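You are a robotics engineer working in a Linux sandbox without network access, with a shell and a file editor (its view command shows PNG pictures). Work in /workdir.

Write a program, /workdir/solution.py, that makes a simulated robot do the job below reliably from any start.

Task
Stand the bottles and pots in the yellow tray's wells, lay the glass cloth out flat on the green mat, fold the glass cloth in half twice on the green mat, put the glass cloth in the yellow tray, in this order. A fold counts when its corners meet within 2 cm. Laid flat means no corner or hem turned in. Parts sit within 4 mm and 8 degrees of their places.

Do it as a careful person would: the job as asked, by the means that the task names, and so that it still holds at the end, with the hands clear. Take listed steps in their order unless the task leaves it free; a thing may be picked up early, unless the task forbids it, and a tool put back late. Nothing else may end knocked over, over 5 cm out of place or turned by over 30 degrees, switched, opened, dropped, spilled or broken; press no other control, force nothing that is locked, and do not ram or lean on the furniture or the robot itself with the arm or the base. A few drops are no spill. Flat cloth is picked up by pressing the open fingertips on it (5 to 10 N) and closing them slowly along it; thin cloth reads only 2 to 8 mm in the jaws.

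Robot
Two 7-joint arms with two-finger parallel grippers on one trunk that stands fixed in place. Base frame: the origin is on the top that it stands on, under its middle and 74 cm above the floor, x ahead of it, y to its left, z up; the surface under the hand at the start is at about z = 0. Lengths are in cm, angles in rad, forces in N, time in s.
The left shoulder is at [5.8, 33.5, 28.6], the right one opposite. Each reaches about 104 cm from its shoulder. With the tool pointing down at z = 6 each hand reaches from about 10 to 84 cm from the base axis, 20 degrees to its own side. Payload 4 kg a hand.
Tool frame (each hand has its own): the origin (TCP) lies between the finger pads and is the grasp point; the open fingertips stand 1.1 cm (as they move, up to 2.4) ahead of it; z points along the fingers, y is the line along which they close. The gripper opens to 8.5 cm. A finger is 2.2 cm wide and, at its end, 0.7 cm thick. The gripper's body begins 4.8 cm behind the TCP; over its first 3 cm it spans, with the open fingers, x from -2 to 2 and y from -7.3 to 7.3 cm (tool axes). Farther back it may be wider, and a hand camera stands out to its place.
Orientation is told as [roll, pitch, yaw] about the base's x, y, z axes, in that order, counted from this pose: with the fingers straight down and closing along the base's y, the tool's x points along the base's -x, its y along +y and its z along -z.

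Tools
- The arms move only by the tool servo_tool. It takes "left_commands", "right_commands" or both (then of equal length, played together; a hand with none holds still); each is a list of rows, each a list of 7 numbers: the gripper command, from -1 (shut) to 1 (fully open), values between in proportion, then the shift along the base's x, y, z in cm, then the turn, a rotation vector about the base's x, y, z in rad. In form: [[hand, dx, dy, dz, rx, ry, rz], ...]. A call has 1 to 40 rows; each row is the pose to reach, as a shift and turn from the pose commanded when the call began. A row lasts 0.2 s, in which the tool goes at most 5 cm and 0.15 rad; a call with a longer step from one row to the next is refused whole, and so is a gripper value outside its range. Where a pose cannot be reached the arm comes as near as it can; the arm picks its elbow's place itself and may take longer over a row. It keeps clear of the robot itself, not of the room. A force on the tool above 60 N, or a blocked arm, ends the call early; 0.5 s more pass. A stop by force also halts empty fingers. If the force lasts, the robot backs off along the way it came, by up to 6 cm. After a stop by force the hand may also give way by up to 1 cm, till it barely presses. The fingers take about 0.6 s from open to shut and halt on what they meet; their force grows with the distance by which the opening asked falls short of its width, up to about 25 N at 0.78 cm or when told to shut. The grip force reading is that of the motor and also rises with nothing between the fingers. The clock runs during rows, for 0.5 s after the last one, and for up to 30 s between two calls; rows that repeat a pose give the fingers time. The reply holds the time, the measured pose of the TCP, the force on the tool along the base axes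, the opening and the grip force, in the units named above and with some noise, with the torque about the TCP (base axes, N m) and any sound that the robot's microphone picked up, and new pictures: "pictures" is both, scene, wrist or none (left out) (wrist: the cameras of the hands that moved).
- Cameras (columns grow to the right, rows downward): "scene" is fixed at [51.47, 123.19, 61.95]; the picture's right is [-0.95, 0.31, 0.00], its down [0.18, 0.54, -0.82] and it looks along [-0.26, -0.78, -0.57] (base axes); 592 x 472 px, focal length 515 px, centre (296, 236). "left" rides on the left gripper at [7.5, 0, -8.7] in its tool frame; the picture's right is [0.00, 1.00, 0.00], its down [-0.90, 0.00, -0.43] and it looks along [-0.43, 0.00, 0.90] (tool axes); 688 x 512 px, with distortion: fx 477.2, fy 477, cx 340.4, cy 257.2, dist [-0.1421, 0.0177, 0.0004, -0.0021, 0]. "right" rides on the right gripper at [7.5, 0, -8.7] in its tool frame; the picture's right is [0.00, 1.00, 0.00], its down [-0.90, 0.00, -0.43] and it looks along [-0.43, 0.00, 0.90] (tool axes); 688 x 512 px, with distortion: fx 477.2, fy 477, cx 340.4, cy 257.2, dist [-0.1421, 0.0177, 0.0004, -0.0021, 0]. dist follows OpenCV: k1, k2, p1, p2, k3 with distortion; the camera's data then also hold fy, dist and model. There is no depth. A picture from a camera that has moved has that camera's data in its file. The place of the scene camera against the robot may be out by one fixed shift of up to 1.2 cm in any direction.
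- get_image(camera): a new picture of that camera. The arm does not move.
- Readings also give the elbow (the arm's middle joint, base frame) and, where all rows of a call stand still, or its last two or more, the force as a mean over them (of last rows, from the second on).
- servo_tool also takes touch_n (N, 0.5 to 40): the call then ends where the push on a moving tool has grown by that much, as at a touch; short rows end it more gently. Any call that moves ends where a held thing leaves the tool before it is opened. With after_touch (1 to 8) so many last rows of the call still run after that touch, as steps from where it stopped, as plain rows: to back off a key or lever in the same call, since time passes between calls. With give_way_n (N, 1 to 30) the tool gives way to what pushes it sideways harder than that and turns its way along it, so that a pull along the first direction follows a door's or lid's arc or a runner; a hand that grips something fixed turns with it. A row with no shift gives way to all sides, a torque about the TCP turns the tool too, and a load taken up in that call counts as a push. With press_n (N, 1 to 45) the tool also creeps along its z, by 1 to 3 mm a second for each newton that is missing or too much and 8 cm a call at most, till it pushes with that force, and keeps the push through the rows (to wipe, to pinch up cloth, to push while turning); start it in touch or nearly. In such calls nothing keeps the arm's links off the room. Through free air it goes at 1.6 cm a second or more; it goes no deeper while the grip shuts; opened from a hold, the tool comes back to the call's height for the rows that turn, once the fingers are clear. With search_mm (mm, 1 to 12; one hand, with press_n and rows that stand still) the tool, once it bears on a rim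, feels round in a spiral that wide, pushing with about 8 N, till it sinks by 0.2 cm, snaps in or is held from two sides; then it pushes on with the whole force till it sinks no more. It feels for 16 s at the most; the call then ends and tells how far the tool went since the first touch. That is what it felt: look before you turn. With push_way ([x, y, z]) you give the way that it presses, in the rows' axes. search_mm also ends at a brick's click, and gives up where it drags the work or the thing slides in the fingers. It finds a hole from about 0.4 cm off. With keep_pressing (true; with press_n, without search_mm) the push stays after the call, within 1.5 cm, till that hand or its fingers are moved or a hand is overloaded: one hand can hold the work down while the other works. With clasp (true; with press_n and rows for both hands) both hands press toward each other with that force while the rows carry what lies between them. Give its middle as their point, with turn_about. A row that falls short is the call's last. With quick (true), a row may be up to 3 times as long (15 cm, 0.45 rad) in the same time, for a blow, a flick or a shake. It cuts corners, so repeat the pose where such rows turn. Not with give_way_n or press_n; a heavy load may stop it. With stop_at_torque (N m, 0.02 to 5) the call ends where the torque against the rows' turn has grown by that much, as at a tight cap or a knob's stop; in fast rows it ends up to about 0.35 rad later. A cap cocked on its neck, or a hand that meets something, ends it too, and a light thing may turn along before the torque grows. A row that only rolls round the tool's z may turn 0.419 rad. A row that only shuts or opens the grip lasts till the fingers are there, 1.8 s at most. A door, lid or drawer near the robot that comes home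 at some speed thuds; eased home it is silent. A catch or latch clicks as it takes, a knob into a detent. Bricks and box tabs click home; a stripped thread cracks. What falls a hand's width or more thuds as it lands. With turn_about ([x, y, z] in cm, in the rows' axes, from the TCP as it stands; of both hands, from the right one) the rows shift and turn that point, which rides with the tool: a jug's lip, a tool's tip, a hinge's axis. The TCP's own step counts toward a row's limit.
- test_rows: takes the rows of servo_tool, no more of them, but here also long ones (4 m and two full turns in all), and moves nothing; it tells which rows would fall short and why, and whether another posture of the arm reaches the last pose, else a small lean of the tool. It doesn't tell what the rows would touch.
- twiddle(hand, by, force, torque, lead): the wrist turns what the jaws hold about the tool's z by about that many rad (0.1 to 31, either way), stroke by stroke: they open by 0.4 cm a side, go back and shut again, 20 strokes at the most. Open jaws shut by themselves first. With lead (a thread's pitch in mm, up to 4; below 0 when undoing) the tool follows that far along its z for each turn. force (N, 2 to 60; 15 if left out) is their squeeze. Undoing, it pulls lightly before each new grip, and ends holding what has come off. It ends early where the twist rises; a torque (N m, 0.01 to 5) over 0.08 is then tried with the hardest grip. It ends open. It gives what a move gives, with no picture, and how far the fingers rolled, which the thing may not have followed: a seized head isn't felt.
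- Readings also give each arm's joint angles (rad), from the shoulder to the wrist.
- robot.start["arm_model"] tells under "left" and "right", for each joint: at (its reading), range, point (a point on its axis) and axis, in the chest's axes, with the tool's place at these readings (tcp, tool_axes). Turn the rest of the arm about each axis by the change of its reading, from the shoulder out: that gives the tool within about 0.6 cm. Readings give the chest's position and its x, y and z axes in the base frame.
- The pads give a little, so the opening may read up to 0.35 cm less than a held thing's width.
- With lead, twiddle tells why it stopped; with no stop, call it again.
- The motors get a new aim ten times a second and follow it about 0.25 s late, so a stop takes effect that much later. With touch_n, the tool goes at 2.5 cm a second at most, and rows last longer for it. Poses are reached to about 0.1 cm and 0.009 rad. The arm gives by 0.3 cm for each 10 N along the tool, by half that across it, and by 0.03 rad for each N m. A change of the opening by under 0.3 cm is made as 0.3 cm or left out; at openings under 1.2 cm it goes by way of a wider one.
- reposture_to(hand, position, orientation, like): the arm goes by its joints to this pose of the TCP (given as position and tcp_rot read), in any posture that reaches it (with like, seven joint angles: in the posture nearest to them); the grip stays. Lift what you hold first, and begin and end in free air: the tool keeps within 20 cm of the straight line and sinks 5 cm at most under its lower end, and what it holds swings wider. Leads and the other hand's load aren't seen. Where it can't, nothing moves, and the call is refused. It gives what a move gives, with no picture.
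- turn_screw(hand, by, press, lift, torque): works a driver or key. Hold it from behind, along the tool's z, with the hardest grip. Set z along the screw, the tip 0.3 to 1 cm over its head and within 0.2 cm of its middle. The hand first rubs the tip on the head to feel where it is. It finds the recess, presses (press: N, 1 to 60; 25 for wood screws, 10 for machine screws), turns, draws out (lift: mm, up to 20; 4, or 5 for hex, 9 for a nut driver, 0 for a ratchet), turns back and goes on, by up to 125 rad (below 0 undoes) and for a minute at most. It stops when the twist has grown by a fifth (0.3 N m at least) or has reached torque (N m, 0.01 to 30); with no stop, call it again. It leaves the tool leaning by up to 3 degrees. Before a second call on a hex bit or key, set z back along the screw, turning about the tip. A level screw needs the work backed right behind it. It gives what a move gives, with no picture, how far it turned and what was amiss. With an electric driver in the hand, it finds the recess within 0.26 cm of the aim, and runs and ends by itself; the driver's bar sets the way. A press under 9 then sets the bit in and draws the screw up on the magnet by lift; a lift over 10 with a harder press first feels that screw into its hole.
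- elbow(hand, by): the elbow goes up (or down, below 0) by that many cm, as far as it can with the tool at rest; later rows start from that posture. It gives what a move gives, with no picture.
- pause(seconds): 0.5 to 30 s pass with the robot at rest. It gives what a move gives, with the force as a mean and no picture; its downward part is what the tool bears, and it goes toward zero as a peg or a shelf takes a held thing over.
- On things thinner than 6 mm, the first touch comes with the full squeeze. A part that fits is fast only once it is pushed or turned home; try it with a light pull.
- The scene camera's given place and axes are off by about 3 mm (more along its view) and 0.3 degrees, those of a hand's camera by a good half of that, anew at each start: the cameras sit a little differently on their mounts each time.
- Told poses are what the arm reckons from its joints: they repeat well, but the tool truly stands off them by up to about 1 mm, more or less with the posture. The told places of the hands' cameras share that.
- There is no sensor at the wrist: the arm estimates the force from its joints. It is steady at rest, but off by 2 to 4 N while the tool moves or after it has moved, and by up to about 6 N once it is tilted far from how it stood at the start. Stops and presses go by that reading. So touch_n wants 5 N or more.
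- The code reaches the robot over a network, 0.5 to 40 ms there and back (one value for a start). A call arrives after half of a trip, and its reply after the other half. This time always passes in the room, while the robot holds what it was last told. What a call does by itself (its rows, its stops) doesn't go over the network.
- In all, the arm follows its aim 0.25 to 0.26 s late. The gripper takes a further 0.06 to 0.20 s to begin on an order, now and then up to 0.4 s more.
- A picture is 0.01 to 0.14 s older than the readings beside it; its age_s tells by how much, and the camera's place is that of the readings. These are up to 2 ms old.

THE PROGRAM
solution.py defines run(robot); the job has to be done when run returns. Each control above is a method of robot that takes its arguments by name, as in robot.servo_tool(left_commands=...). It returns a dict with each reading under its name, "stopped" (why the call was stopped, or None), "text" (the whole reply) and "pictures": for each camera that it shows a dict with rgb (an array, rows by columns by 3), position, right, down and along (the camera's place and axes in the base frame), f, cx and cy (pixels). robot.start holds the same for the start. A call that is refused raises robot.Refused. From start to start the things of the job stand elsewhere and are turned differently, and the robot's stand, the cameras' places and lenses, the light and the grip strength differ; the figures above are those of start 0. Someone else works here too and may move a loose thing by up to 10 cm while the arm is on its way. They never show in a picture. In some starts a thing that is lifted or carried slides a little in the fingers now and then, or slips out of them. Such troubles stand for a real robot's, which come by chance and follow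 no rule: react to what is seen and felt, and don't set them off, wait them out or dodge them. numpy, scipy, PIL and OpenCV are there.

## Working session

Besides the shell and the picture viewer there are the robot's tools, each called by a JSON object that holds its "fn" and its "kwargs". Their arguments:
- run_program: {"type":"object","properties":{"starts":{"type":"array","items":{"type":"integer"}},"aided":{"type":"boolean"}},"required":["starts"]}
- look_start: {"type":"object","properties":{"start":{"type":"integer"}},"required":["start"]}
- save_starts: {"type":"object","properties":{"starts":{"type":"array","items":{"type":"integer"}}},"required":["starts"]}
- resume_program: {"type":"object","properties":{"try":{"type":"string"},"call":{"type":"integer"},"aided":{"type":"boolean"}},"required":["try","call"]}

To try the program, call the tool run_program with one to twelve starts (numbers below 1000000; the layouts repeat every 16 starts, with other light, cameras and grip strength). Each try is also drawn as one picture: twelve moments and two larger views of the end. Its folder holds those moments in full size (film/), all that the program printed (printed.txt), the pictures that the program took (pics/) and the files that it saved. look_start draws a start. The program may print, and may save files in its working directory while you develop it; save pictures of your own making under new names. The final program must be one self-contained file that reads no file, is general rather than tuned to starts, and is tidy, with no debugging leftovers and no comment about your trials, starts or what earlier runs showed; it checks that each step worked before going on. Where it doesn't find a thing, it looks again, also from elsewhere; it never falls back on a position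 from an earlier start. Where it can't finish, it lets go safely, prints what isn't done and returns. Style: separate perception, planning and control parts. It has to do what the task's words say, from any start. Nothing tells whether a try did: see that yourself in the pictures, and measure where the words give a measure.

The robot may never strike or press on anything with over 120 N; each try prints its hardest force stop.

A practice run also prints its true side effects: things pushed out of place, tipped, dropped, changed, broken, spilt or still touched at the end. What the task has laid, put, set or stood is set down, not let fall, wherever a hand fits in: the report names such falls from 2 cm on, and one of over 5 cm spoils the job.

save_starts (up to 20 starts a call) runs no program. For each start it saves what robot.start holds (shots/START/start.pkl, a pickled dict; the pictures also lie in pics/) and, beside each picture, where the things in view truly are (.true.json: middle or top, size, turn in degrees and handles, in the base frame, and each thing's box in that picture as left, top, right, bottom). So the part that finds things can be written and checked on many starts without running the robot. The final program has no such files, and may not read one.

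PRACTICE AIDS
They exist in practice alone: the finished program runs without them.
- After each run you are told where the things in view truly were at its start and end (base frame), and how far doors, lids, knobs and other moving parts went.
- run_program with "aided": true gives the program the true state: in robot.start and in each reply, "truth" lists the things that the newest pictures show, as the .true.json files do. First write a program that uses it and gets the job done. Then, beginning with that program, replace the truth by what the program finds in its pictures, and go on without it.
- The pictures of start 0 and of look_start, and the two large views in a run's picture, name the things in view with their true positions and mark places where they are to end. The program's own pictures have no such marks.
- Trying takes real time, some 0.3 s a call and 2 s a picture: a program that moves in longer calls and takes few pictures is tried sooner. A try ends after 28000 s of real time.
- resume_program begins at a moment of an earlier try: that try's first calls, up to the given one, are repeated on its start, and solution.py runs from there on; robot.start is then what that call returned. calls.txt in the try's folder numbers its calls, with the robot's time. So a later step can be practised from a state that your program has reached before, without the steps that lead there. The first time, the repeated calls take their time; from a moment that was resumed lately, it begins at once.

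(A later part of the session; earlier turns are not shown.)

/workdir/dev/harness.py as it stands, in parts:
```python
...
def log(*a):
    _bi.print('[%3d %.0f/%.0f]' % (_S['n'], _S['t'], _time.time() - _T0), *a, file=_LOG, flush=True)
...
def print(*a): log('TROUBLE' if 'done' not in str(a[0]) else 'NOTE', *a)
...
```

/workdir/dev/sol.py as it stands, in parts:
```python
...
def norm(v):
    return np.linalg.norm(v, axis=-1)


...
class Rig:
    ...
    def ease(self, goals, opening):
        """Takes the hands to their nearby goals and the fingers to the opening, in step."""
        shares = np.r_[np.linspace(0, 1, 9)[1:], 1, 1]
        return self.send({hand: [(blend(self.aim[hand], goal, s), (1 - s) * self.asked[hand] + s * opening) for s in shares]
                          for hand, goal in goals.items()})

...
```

View /tmp/m.png

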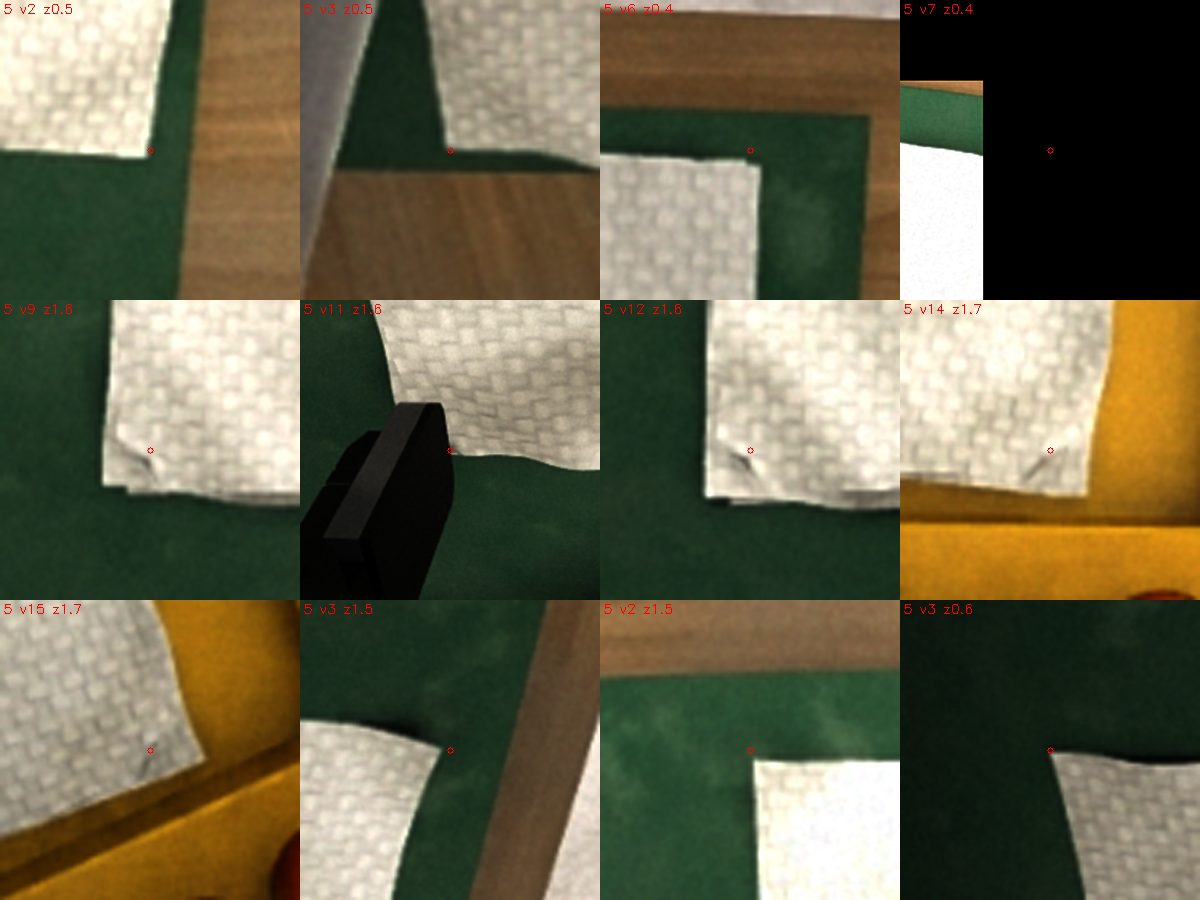

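```bash
cd /workdir; cat > dev/f3.py <<'E'
"""f3.py pattern: second folds: the turned end's own pair, the staying pair, and between"""
import sys,glob,re,ast,numpy as np
np.set_printoptions(precision=1,suppress=True,linewidth=200,floatmode='fixed',sign=' ')
def nums(s): return [float(x) for x in re.findall(r'-?\d+\.?\d*(?:e-?\d+)?',s)]
for pat in sys.argv[1:]:
  for run in sorted(glob.glob('/workdir/runs/'+pat),key=lambda r:(r.split('_start')[0],int(r.split('start')[1]))):
    prev=None; ease=[]; flat=None
    try: L=open(run+'/log.txt').readlines()
    except: continue
    for l in L:
        b=l.split('] ',1)[-1].strip()
        if b.startswith('EASE'): ease.append(nums(b)[1:])
        if b.startswith('look_at_cloth') and '->' in b and "'(F(" in b:
            m=re.search(r"'v(\d+)', (\d+), ",b); t=re.search(r"\((\d[\d.]*), (\[\[.*\]\])\)",b)
            if not t: continue
            C=np.array(ast.literal_eval(t.group(2))); sh=nums(b.split("'(F(")[1].split("'")[0])
            if int(m.group(2))>930: flat=C
            if prev and ease and len(ease[0])==2 and prev[1][3]>30 and prev[1][4]<17 and flat is not None:
                P,s=prev; o=np.argsort(P[:,0]); key=lambda i:flat[i,0]
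                (b0,t0),(b1,t1)=sorted(o[:2],key=key),sorted(o[2:],key=key)
                print(run.split('/')[-1],'v'+m.group(1),'top c%d'%b1,'top-under: before',P[b1]-P[t1],'after',C[b1]-C[t1],'| stay c%d-c%d'%(t0,b0),C[t0]-C[b0],'| under-bottom',C[t1]-C[b0],'gap %.1f'%np.linalg.norm(C[:,None]-C[None],axis=-1).max(),'droop %.1f'%P[b1,2],ease[0])
            prev=C,sh; ease=[]
E
python3 dev/f3.py '04*' '05*' '06*' | cut -c1-220
```

```text
054_start2 v51 top c3 top-under: before [-0.3 -0.3 -0.3] after [ 0.5 -0.2  0.2] | stay c1-c0 [ 1.1 -0.5  0.9] | under-bottom [ 0.0 -0.1  1.3] gap 1.6 droop -1.6 [0.21, 0.21]
054_start3 v61 top c3 top-under: before [-1.7 -0.8 -0.6] after [ 2.3 -2.8  1.2] | stay c1-c2 [ 0.5 -0.1  0.6] | under-bottom [ 0.4  0.2  0.8] gap 4.2 droop -2.7 [0.22, 0.18]
054_start5 v48 top c3 top-under: before [-0.5  0.0  0.2] after [ 0.4  0.4  0.3] | stay c1-c0 [ 0.6  0.1  0.6] | under-bottom [-0.2 -1.8  0.5] gap 2.1 droop -1.3 [0.19, 0.26]
054_start6 v48 top c2 top-under: before [-0.3  0.0 -1.3] after [-0.1 -0.2  0.4] | stay c0-c3 [-0.5  0.0  0.1] | under-bottom [-0.2 -0.2  0.1] gap 0.7 droop -2.1 [0.28, 0.2]
054_start7 v47 top c2 top-under: before [ 0.3 -0.2 -0.4] after [-0.2  0.4  0.0] | stay c0-c1 [-0.3  0.1  0.1] | under-bottom [ 0.6 -0.4  0.5] gap 1.1 droop -1.9 [0.2, 0.24]
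054_start8 v56 top c3 top-under: before [-0.5  0.3  0.4] after [ 0.7  0.7 -0.2] | stay c1-c0 [ 0.8  1.2  0.4] | under-bottom [ 1.3  0.8  1.8] gap 3.0 droop -1.0 [0.19, 0.19]
054_start9 v44 top c0 top-under: before [-0.3  0.1  0.1] after [ 0.3  0.2  0.1] | stay c2-c3 [ 0.5  0.2  0.0] | under-bottom [ 0.6  0.0  0.1] gap 0.9 droop -1.3 [0.2, 0.2]
054_start10 v46 top c1 top-under: before [-0.1  0.0 -0.1] after [ 0.1 -0.1  0.6] | stay c3-c0 [ 0.3 -0.3  0.1] | under-bottom [ 0.2 -0.6  0.1] gap 1.0 droop -1.8 [0.19, 0.19]
054_start11 v51 top c2 top-under: before [ 0.0 -0.1 -2.2] after [-1.0  0.1  0.2] | stay c0-c1 [-0.9  0.3  0.0] | under-bottom [ 0.6 -0.3  0.3] gap 1.6 droop -2.2 [0.21, 0.21]
061_start5 v9 top c3 top-under: before [-0.2  0.1  0.1] after [ 1.1 -1.8  1.0] | stay c1-c0 [ 0.5  0.1  0.1] | under-bottom [ 0.4  0.8  0.2] gap 2.3 droop -1.8 [0.26, 0.26]
```

```bash
cd /workdir; ls; ls dev | tr '\n' ' '; wc -l src/*; cat dev/build.sh; cat dev/ed.py
```

```text
__pycache__
dev
old
pics
runs
shots
solution.py
src
start0
ba.py base0.py build.sh cc.py cloth0.py cs.py cz.py d1.py df.py e1.py e10.py e11.py e12.py e13.py e2.py e3.py e4.py e5.py e6.py e7.py e8.py e9.py ed.py ev_cal.py ev_mount.py ev_sp.py ev_stand.py f1.py f2.py f3.py fake.py fe.py fit.py fit2.py fitik.py fl.py fl.sh harness.py kin0.py lg.py lg2.py mkset.py mont.py p1.py p2.py p3.py p4.py p5.py p6.py pairs.py pc.py pin.py pp.py pq.py pv.py queue_f2 queue_q rl.sh rows.pkl set.pkl show.py snaps.py sol.py sv.py t_all1.py t_bottles.py t_full.py t_lay1.py t_pin1.py t_pin2.py t_var.py tab.py tw.py util.py view0.py why.py x0.py x1.py x10.py x11.py x12.py x13.py x14.py x15.py x16.py x17.py x2.py x20.py x21.py x22.py x23.py x24.py x25.py x26.py x27.py x3.py x4.py x5.py x6.py x7.py x8.py x9.py xlib.py     72 src/10_head.py
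   127 src/20_geometry.py
   319 src/30_perception.py
   105 src/35_cloth_perception.py
   316 src/40_planning.py
   478 src/50_cloth_planning.py
   159 src/60_control.py
   262 src/70_job_containers.py
   262 src/80_job_cloth.py
    33 src/90_run.py
  2133 total
#!/bin/bash
cd /workdir
if [ -z "$1" ]; then cat src/*.py > solution.py; else cat src/*.py dev/harness.py dev/xlib.py dev/$1.py > solution.py; fi
cat src/*.py > dev/sol.py
python3 -m py_compile solution.py && python3 dev/fake.py | grep -v '\[\]$' | grep -v "\['STEP', 'yaw'\]" | cut -c1-200; date
def sub(f,a,b):
    s=open(f).read(); assert s.count(a)>=1,(f,a); open(f,'w').write(s.replace(a,b,1))
def cut(f,a,b,new):
    s=open(f).read(); i=s.index(a); j=s.index(b,i) if b else len(s); open(f,'w').write(s[:i]+new+s[j:])
HD,GE,PE,CP,PL,P,CT,JC,J,H,X=['/workdir/'+f for f in ('src/10_head.py','src/20_geometry.py','src/30_perception.py','src/35_cloth_perception.py','src/40_planning.py','src/50_cloth_planning.py','src/60_control.py','src/70_job_containers.py','src/80_job_cloth.py','dev/harness.py','dev/xlib.py')]
```

```bash
cd /workdir; cat src/10_head* src/20_geometry*
```

```text
"""Packs the hull repair kit.

The bottles and pots go into the yellow tray's wells; the glass cloth is spread on the green mat,
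folded in half twice and laid in the tray.

Parts: the kit's measures, geometry, perception, planning, control, and the job that joins them.
Lengths are in cm, angles in rad, places in the robot's base frame. A pose is (position, axes).
"""
from collections import namedtuple
from dataclasses import dataclass
from itertools import permutations, product

import cv2
import numpy as np
from scipy.ndimage import gaussian_filter1d
from scipy.optimize import least_squares
from scipy.spatial.distance import cdist
from scipy.spatial.transform import Rotation

# ======================================================================================
# The kit and the hands
# ======================================================================================

HANDS = ('left', 'right')
OPEN = 8.5
FINGER_HALF_WIDTH = 1.1
FINGER_END = 0.7
CAMERA_MOUNT = np.array([7.5, 0.0, -8.7])
CAMERA_PITCH = np.arctan2(0.43, 0.903)

MAT_SIDE = 41.6
MAT_TOP = 0.3
CLOTH_SIDE = 31.2
FOLDED_SIZES = ((31.5, 31.5), (15.8, 31.7), (15.9, 16.0))   # of the outline, by the number of folds

# The instruction board leans back behind the mat.
BOARD_WIDTH, BOARD_HEIGHT, BOARD_SLOPE = 42.0, 26.5, 0.94

# The tray's own x runs from its wells toward its recess.
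TRAY_SIZE = np.array([28.8, 21.6])
TRAY_TOP = 2.4
TRAY_FLOOR = 0.4
RECESS_AT = np.array([3.6, 0.0])
RECESS_SIDE = 19.6


@dataclass(frozen=True)
class Container:
    name: str
    radius: float        # of the body
    shoulder: float      # height at which the body ends
    cap_radius: float
    height: float
    grip_height: float   # where the pads take it
    grip_width: float
    hue: tuple           # log(red / green) and log(blue / green) of the body, less those of white
    well_at: tuple       # in the tray's own frame
    well_radius: float


CONTAINERS = (
    Container('resin bottle', 2.1, 6.0, 1.3, 8.2, 4.4, 4.2, (0.74, -1.13), (-10.8, -7.9), 2.25),
    Container('hardener bottle', 1.3, 4.8, 0.9, 6.5, 3.6, 2.6, (1.38, -0.32), (-10.8, -3.0), 1.45),
    Container('pigment pot', 1.6, 3.1, 1.7, 4.1, 3.6, 3.4, (0.52, 0.8), (-10.8, 1.5), 1.75),
    Container('gel coat pot', 2.5, 3.6, 2.6, 4.7, 3.9, 5.2, (-0.45, 0.68), (-10.8, 7.3), 2.65),
)


class Trouble(Exception):
    """A step did not work out; the caller looks again and tries anew."""


# ======================================================================================
# Geometry
# ======================================================================================

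X, Y, UP = np.eye(3)
FINGERS_DOWN = np.diag([-1.0, 1.0, -1.0])
SQUARE = np.array([(-0.5, -0.5), (0.5, -0.5), (0.5, 0.5), (-0.5, 0.5)])


def norm(v):
    return np.linalg.norm(v, axis=-1)


def unit(v):
    v = np.asarray(v, float)
    return v / (np.linalg.norm(v) + 1e-12)


def wrap(angle):
    return (angle + np.pi) % (2 * np.pi) - np.pi


def heading(v):
    return np.arctan2(v[1], v[0])


def direction(angle):
    return np.array([np.cos(angle), np.sin(angle)])


def left_of(v):
    return np.array([-v[1], v[0]])


def cross2(a, b):
    return a[..., 0] * b[..., 1] - a[..., 1] * b[..., 0]


def at(xy, z=0.0):
    return np.array([xy[0], xy[1], z], float)


def turn(axis, angle):
    return Rotation.from_rotvec(unit(axis) * angle).as_matrix()


def turn_between(start, end):
    return Rotation.from_matrix(end @ start.T).as_rotvec()


def blend(start, end, share):
    """The pose that share of the way from one pose to another."""
    return start[0] + share * (end[0] - start[0]), Rotation.from_rotvec(share * turn_between(start[1], end[1])).as_matrix() @ start[1]


def nearest_rotation(matrix):
    u, _, vt = np.linalg.svd(matrix)
    return u @ vt


def hand_axes(yaw, lean=0.0):
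    """Fingers down, closing across the heading yaw. The camera is on the side opposite to that
    heading; a positive lean swings the fingertips toward the camera's side."""
    return turn(UP, yaw) @ turn(Y, lean) @ FINGERS_DOWN


def reaching_axes(way, slope, side):
    """Fingers that point along the heading way and down by the slope, one above the other. The camera
    is to their left (side 1) or right (side -1)."""
    along, aside = at(np.cos(slope) * direction(way), -np.sin(slope)), side * at(left_of(direction(way)))
    return np.column_stack([aside, np.cross(along, aside), along])


def fingertip_reach(opening):
    """How far the fingertips stand ahead of the TCP."""
    return 2.4 - 1.3 * (max(opening - 0.9, 0.0) / 7.6) ** 2


def camera_over(xy, height, yaw, slant):
    """The tool's pose from which its camera sees xy in mid picture, slant away from the vertical."""
    axes = hand_axes(yaw, CAMERA_PITCH - slant)
    eye = at(xy - direction(yaw) * height * np.tan(slant), height)
    return eye - axes @ CAMERA_MOUNT, axes


@dataclass
class Frame:
    """A place and a heading on the bench."""
    origin: np.ndarray
    yaw: float

    @property
    def axes(self):
        return np.array([direction(self.yaw), left_of(direction(self.yaw))])

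    def to_base(self, local):
        return self.origin + np.asarray(local, float) @ self.axes

    def to_local(self, xy):
        return (np.asarray(xy, float)[..., :2] - self.origin) @ self.axes.T


def box_distance(local, half):
    """Signed distance from a box with the given half sizes."""
    d = np.abs(local) - half
    return norm(np.maximum(d, 0)) + np.minimum(d.max(-1), 0)


def segment_distance(points, a, b):
    a, b = np.asarray(a, float), np.asarray(b, float)
    t = np.clip((points - a) @ (b - a) / ((b - a) @ (b - a) + 1e-12), 0, 1)
    return norm(points - a - t[..., None] * (b - a))


def fit_line(points):
    """A point on the best line, its direction from first to last point, and the worst misfit."""
    centre = points.mean(0)
    along = np.linalg.svd(points - centre, full_matrices=False)[2][0]
    if along @ (points[-1] - points[0]) < 0:
        along = -along
    return centre, along, np.abs(cross2(points - centre, along)).max()


def lines_meet(p, d, q, e):
    return p + d * cross2(q - p, e) / (cross2(d, e) + 1e-9)
```

```bash
cd /workdir; cat src/80_job_cloth*
```

```text
# ======================================================================================
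# The job: the cloth
# ======================================================================================

class Folder:
    """Spreads, folds and stows the cloth."""

    def __init__(self, scout):
        self.scout, self.rig, self.room = scout, scout.rig, scout.room
        self.expected = None
        self.folds = 0        # how many folds the cloth should have by now
        self.tried = []       # the places of the latest pinches for spreading
        self.areas = []       # what the cloth covered before each lay, since it last hung from one hand
        self.stroked = []     # the corners that were stroked since the cloth was last laid
        self.rejected = 0     # how often it lay on the mat, but not flat enough

    def look_at_cloth(self):
        """The cloth's outline from a view centred on it."""
        room, guess = self.room, self.expected
        self.scout.park('right')
        if guess is None:
            guess = room.cloth.centre if room.cloth else room.mat.to_base((5, -35))
        for spot in [guess] + self.scout.search_spots(guess):
            for _ in range(3):
                view = self.scout.overview(np.minimum(spot - [6, 0], [room.bench_edge - 22, np.inf]), 58, 0.28)
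                cloth = find_cloth(view, room.cloth_ground, spot)
                if cloth is None:
                    break
                room.cloth, self.expected = cloth, None
                if (cloth.sure | (cloth.points[:, 0] > room.bench_edge - 1.2)).mean() > 0.98 or norm(cloth.centre - spot) < 3:
                    return cloth
                spot = cloth.centre
        raise Trouble('the cloth is not to be seen')

    def corner_heights(self, shape):
        """About how high the flat cloth's corners stand, from how they shift in a view from the side."""
        room = self.room
        view = self.scout.overview(shape.frame.origin + [0, 5], 42, 0.7, yaw=-np.pi / 2)
        cloth = find_cloth(view, room.cloth_ground, shape.frame.origin, 30.0)
        if cloth is None or not cloth.lies_like(room.cloth):
            raise Trouble('the cloth is no longer where it lay')
        return np.array([cloth.parts_from(room.cloth, corner) for corner in shape.corners])

    def look_closely(self, hand, part):
        """How far the hand's own camera shows the pinch's place from where it was planned."""
        room, grip = self.room, part.grip
        cloth = find_cloth(self.rig.look(hand), room.cloth_ground, grip.xy, 12.0)
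        xy = cloth and grip.edge and cloth.locate(grip.edge, 2.2)
        if xy is not None and room.hand_clearance(shifted(pinching_pose(room, grip, part.hold), xy - grip.edge.xy), grip.opening) > -0.2:
            return xy - grip.edge.xy
        if cloth is None or cloth.distance(grip.xy) > 0 or not cloth.lies_like(room.cloth):
            raise Trouble('the cloth is no longer where it lay')
        return np.zeros(2)

    def reach_for(self, parts):
        """Brings the open fingertips to just over the cloth; gives each hand's shift from its plan."""
        rig, room = self.rig, self.room
        hovers = {hand: hovering_pose(room, part) for hand, part in parts.items()}
        order = entry_order(room, hovers)
        if order[0] == 'right':
            self.scout.park('left')
        for hand in order:
            rig.travel(hand, at_safe_height(hovers[hand]), None)
        rig.move({hand: [pose] for hand, pose in hovers.items()}, opening=max(part.grip.opening for part in parts.values()))
        shifts = {hand: self.look_closely(hand, part) for hand, part in parts.items()}
        self.touch_down({hand: shifted(pinching_pose(room, part.grip, part.hold), shifts[hand]) for hand, part in parts.items()})
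        return shifts

    def touch_down(self, poses):
        self.rig.move({hand: [raised(pose, 3.5)] for hand, pose in poses.items()})
        self.rig.try_move({hand: [raised(pose, 0.5)] for hand, pose in poses.items()}, speed=5, touch_n=8)

    def stroke(self, steps, closings, force):
        """Presses the fingertips down and takes them through steps of (opening, shift along the closing)."""
        rig = self.rig
        rig.send({hand: [(backed(shifted(rig.aim[hand], way * closing), min(0, fingertip_reach(opening) - fingertip_reach(steps[0][0]))), opening)
                         for opening, way in steps] for hand, closing in closings.items()}, press_n=force, push_way=[0, 0, -1])

    def pinch(self, parts):
        """Closes the pressed fingertips slowly along the cloth, so that a ridge rises between them.
        Gives the parts of the hands that have too little."""
        grip = next(iter(parts.values())).grip
        shares = np.r_[0, 0, np.linspace(0, 1, 1 + int(grip.opening / 0.45)), 1, 1, 1]
        self.stroke([((1 - s) * grip.opening, s * grip.slide) for s in shares], {hand: part.grip.closing for hand, part in parts.items()}, 8)
        return {hand: part for hand, part in parts.items() if self.rig.opening(hand) < 0.13}

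    def take_hold(self, parts, shifts):
        """Pinches the cloth, a second time with a hand that comes up empty, and lifts it a little."""
        rig, missed = self.rig, self.pinch(parts)
        if missed:
            rig.try_move({hand: [raised(rig.aim[hand], 0.6)] for hand in missed}, speed=3)
            rig.fingers(missed, [1.5, 3.0] + [next(iter(missed.values())).grip.opening] * 2)
            self.touch_down({hand: shifted(dipped_pose(self.room, part.grip, part.hold), shifts[hand]) for hand, part in missed.items()})
            self.pinch(missed)
        pressed = {hand: rig.aim[hand] for hand in parts}
        if min(map(rig.opening, parts)) > 0.08:
            rig.try_move({hand: [raised(pose, 2)] for hand, pose in pressed.items()}, speed=5)
            if min(map(rig.opening, parts)) > 0.08 and not rig.state['stopped']:
                return
            rig.try_move({hand: [raised(pose, 0.4)] for hand, pose in pressed.items()}, speed=5, touch_n=8)
        self.unpinch(parts)
        raise Trouble('the cloth is not in the fingers')

    def unpinch(self, parts):
        """Opens the pressed fingertips, which draws the ridge flat again, and strokes an edge outward."""
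        grip = next(iter(parts.values())).grip
        closings = {hand: self.rig.aim[hand][1][:2, 1] * np.sign(left_of(direction(part.hold.yaw)) @ part.grip.closing)
                    for hand, part in parts.items()}
        steps = [(s * grip.opening, -s * grip.slide) for s in np.r_[0, 0, np.linspace(0, 1, 1 + int(grip.opening / 0.65))]]
        self.stroke(steps + [(grip.opening, -grip.slide - s * SMOOTHING * (grip.slide > 0 and self.folds == 0)) for s in (0.25, 0.5, 0.75, 1, 1)], closings, 5)

    def iron(self, parts, stroke):
        """Takes one fingertip over a corner while the other holds the cloth."""
        self.reach_for(parts)
        (hand, part), = parts.items()
        legs = [np.r_[np.linspace(a, b, 2 + int(abs(b - a) / 0.55)), b, b] for a, b in zip(stroke.openings, stroke.openings[1:])]
        self.stroke([(opening, (part.grip.opening - opening) / 2) for opening in np.concatenate([[part.grip.opening] * 2] + legs)], {hand: part.grip.closing}, 6)
        self.let_go([hand])

    def slide(self, parts):
        """Presses the open fingertips on the cloth, and slides it along the bench under them."""
        self.reach_for(parts)
        (hand, part), = parts.items()
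        height, poses = self.rig.aim[hand][0][2], part.poses[:1] * 3 + part.poses + part.poses[-1:]
        self.expected = part.poses[-1][0][:2]
        self.rig.send({hand: [((at(position, height), axes), part.grip.opening) for position, axes in poses]}, press_n=8, push_way=[0, 0, -1])
        self.let_go([hand])

    def carry_from_edge(self, reaches):
        """Takes the cloth by its faces where it stands over the bench's edge, carries it, and lets it go
        with one hand after the other."""
        rig = self.rig
        for hand in sorted(reaches):
            rig.travel(hand, reaches[hand].approach[0], JAW_GAP, reaches[hand].posture)
        if rig.try_move({hand: reach.approach[1:] for hand, reach in reaches.items()}, speed=8, touch_n=20):
            rig.ease({hand: reach.carry[0] for hand, reach in reaches.items()}, 0.0)
        if not all(0.08 < rig.opening(hand) < 1.2 for hand in reaches):
            rig.ease({hand: reach.approach[-1] for hand, reach in reaches.items() if rig.asked[hand] < 1} or rig.aim, JAW_GAP)
            rig.move({hand: reach.approach[-2::-1] for hand, reach in reaches.items()}, speed=8)
            raise Trouble('the cloth is not in the fingers')
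        self.expected = np.mean([reach.carry[-1][0][:2] for reach in reaches.values()], axis=0)
        try:
            self.follow({hand: reach.carry[1:] for hand, reach in reaches.items()}, 9)
        except Trouble:
            self.let_go(list(reaches))
            raise
        for hand, reach in reaches.items():
            rig.ease({hand: reach.retreat[0]}, AJAR)
            rig.try_move({hand: reach.retreat[1:]}, speed=5)

    def follow(self, paths, speed):
        """Moves the hands along their paths, and on to the end if the cloth slips from one of them.
        Where they are held up, they take the cloth back the way they came."""
        rig, done = self.rig, 0
        while not rig.try_move({hand: poses[done:] for hand, poses in paths.items()}, speed):
            done += np.argmin(sum(norm(np.array([pose[0] for pose in poses[done:]]) - rig.aim[hand][0]) for hand, poses in paths.items())) + 1
            if 'held thing' not in str(rig.state['stopped']):
                rig.try_move({hand: poses[:max(1, done - 1)][::-1] for hand, poses in paths.items()}, speed)
                raise Trouble('the hands were held up with the cloth')

    def let_go(self, hands):
        rig = self.rig
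        if any(rig.asked[hand] < RELEASE_OPENING for hand in hands):
            rig.fingers(hands, [1.2, RELEASE_OPENING, RELEASE_OPENING])
        rig.try_move({hand: [backed(rig.aim[hand], 5)] for hand in hands}, speed=8)

    def perform(self, plan, speed):
        """Pinches the cloth, takes it along the planned way and lets it go."""
        parts, goal = plan
        shifts = self.reach_for(parts)
        try:
            self.take_hold(parts, shifts)
            self.expected = goal.to_base((CLOTH_SIDE / 3, 0))
            self.follow({hand: [shifted(pose, shifts[hand] * 0.6 ** step) for step, pose in enumerate(part.poses)]
                         for hand, part in parts.items()}, speed)
            if all(part.grip.edge for part in parts.values()):
                self.unpinch(parts)
        finally:
            self.let_go(list(parts))

    def spread(self):
        """Lifts the cloth by the most promising places and lays it down again."""
        self.areas.append(self.room.cloth.area)
        pickup, plan = plan_spreading(self.room, self.tried, idle_lays(self.areas))
        self.folds, self.stroked, self.tried = 0, [], self.tried[-5:] + [places_of(pickup)]
        if pickup.name == 'single':
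            self.areas = []
        self.perform(plan, 14)
        if pickup.name != 'hem':
            self.tried.append(plan[1].to_base(pickup.source.to_local(places_of(pickup))))

    def folds_seen(self, shape):
        """How many good folds a shape shows, of those that were made: 0 for the flat cloth, or None."""
        for folds in range(self.folds + 1):
            excess = np.sort(shape.size) - FOLDED_SIZES[folds]
            if excess.min() > -1.0 and excess.max() < 0.9 and shape.misfit < (2.5, 1.3, 1.0)[folds] and shape.blunt.max() < (3.6, 1.6, 1.15)[folds]:
                return folds
        return None

    def lies_on_mat(self, shape):
        mat = self.room.mat
        unavoidable = max(0.0, mat.to_local(flat_places(self.room)[0].origin)[0] + CLOTH_SIDE - MAT_SIDE / 2)
        return box_distance(mat.to_local(shape.corners), MAT_SIDE / 2).max() < unavoidable + 2.0

    def lies_in_tray(self, shape):
        return box_distance(self.room.tray.to_local(shape.corners) - RECESS_AT, RECESS_SIDE / 2).max() < 0.3

    def mend_corner(self, corners, stroke, most):
        """Strokes one of the corners that has had fewer strokes than that. Tells whether it did."""
        for corner in corners:
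            parts = sum(norm(corner - done) < 8 for done in self.stroked) < most and plan_stroke(self.room, corner, stroke)
            if parts:
                self.stroked.append(corner)
                self.iron(parts, stroke)
                return True
        return False

    def finish_flat(self, shape):
        """Mends a corner that is bunched or stands up, or else makes the first fold if the cloth lies flat
        enough. What several lays have not improved passes more easily."""
        if self.mend_corner(shape.corners[shape.blunt > 0.75], IRONING, 1):
            return
        heights = self.corner_heights(shape)
        if self.mend_corner(shape.corners[(heights > 0.65) | (shape.blunt > 1.1)], CRIMPING, 2):
            return
        plan = max(shape.misfit, *shape.blunt, *heights) < 1.2 + 0.2 * max(0, self.rejected - 2) and plan_first_fold(self.room, shape)
        if not plan:
            self.rejected += 1
            return self.spread()
        self.folds = 1
        self.perform(plan, 9)

    def work_from_edge(self, shape):
        """Folds the strip or stows the packet from the bench's edge, or first slides it there.
        A packet that has got partly into the tray is slid the rest of the way."""
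        room = self.room
        reaches = lies_over_edge(room, shape) and (plan_second_fold if self.folds == 1 else plan_stow)(room, shape)
        if reaches:
            self.folds = 2
            return self.carry_from_edge(reaches)
        in_tray = self.folds == 2 and norm(shape.frame.origin - tray_place(room).origin) < RECESS_SIDE / 2
        parts = plan_slide(room, shape, tray_place(room) if in_tray else edge_place(room, shape))
        return self.slide(parts) if parts else self.spread()

    def advance(self):
        """Looks at the cloth and does the next thing that it needs. Tells whether it lies folded in the tray."""
        shape = self.look_at_cloth().as_rectangle(self.room.bench_edge)
        folds = self.folds_seen(shape)
        self.folds = folds or 0
        if folds == 2:
            self.scout.find_the_tray()
            if self.lies_in_tray(shape):
                return True
        if folds:
            self.work_from_edge(shape)
        elif folds == 0 and self.lies_on_mat(shape):
            self.finish_flat(shape)
        else:
            self.spread()
        return False
```

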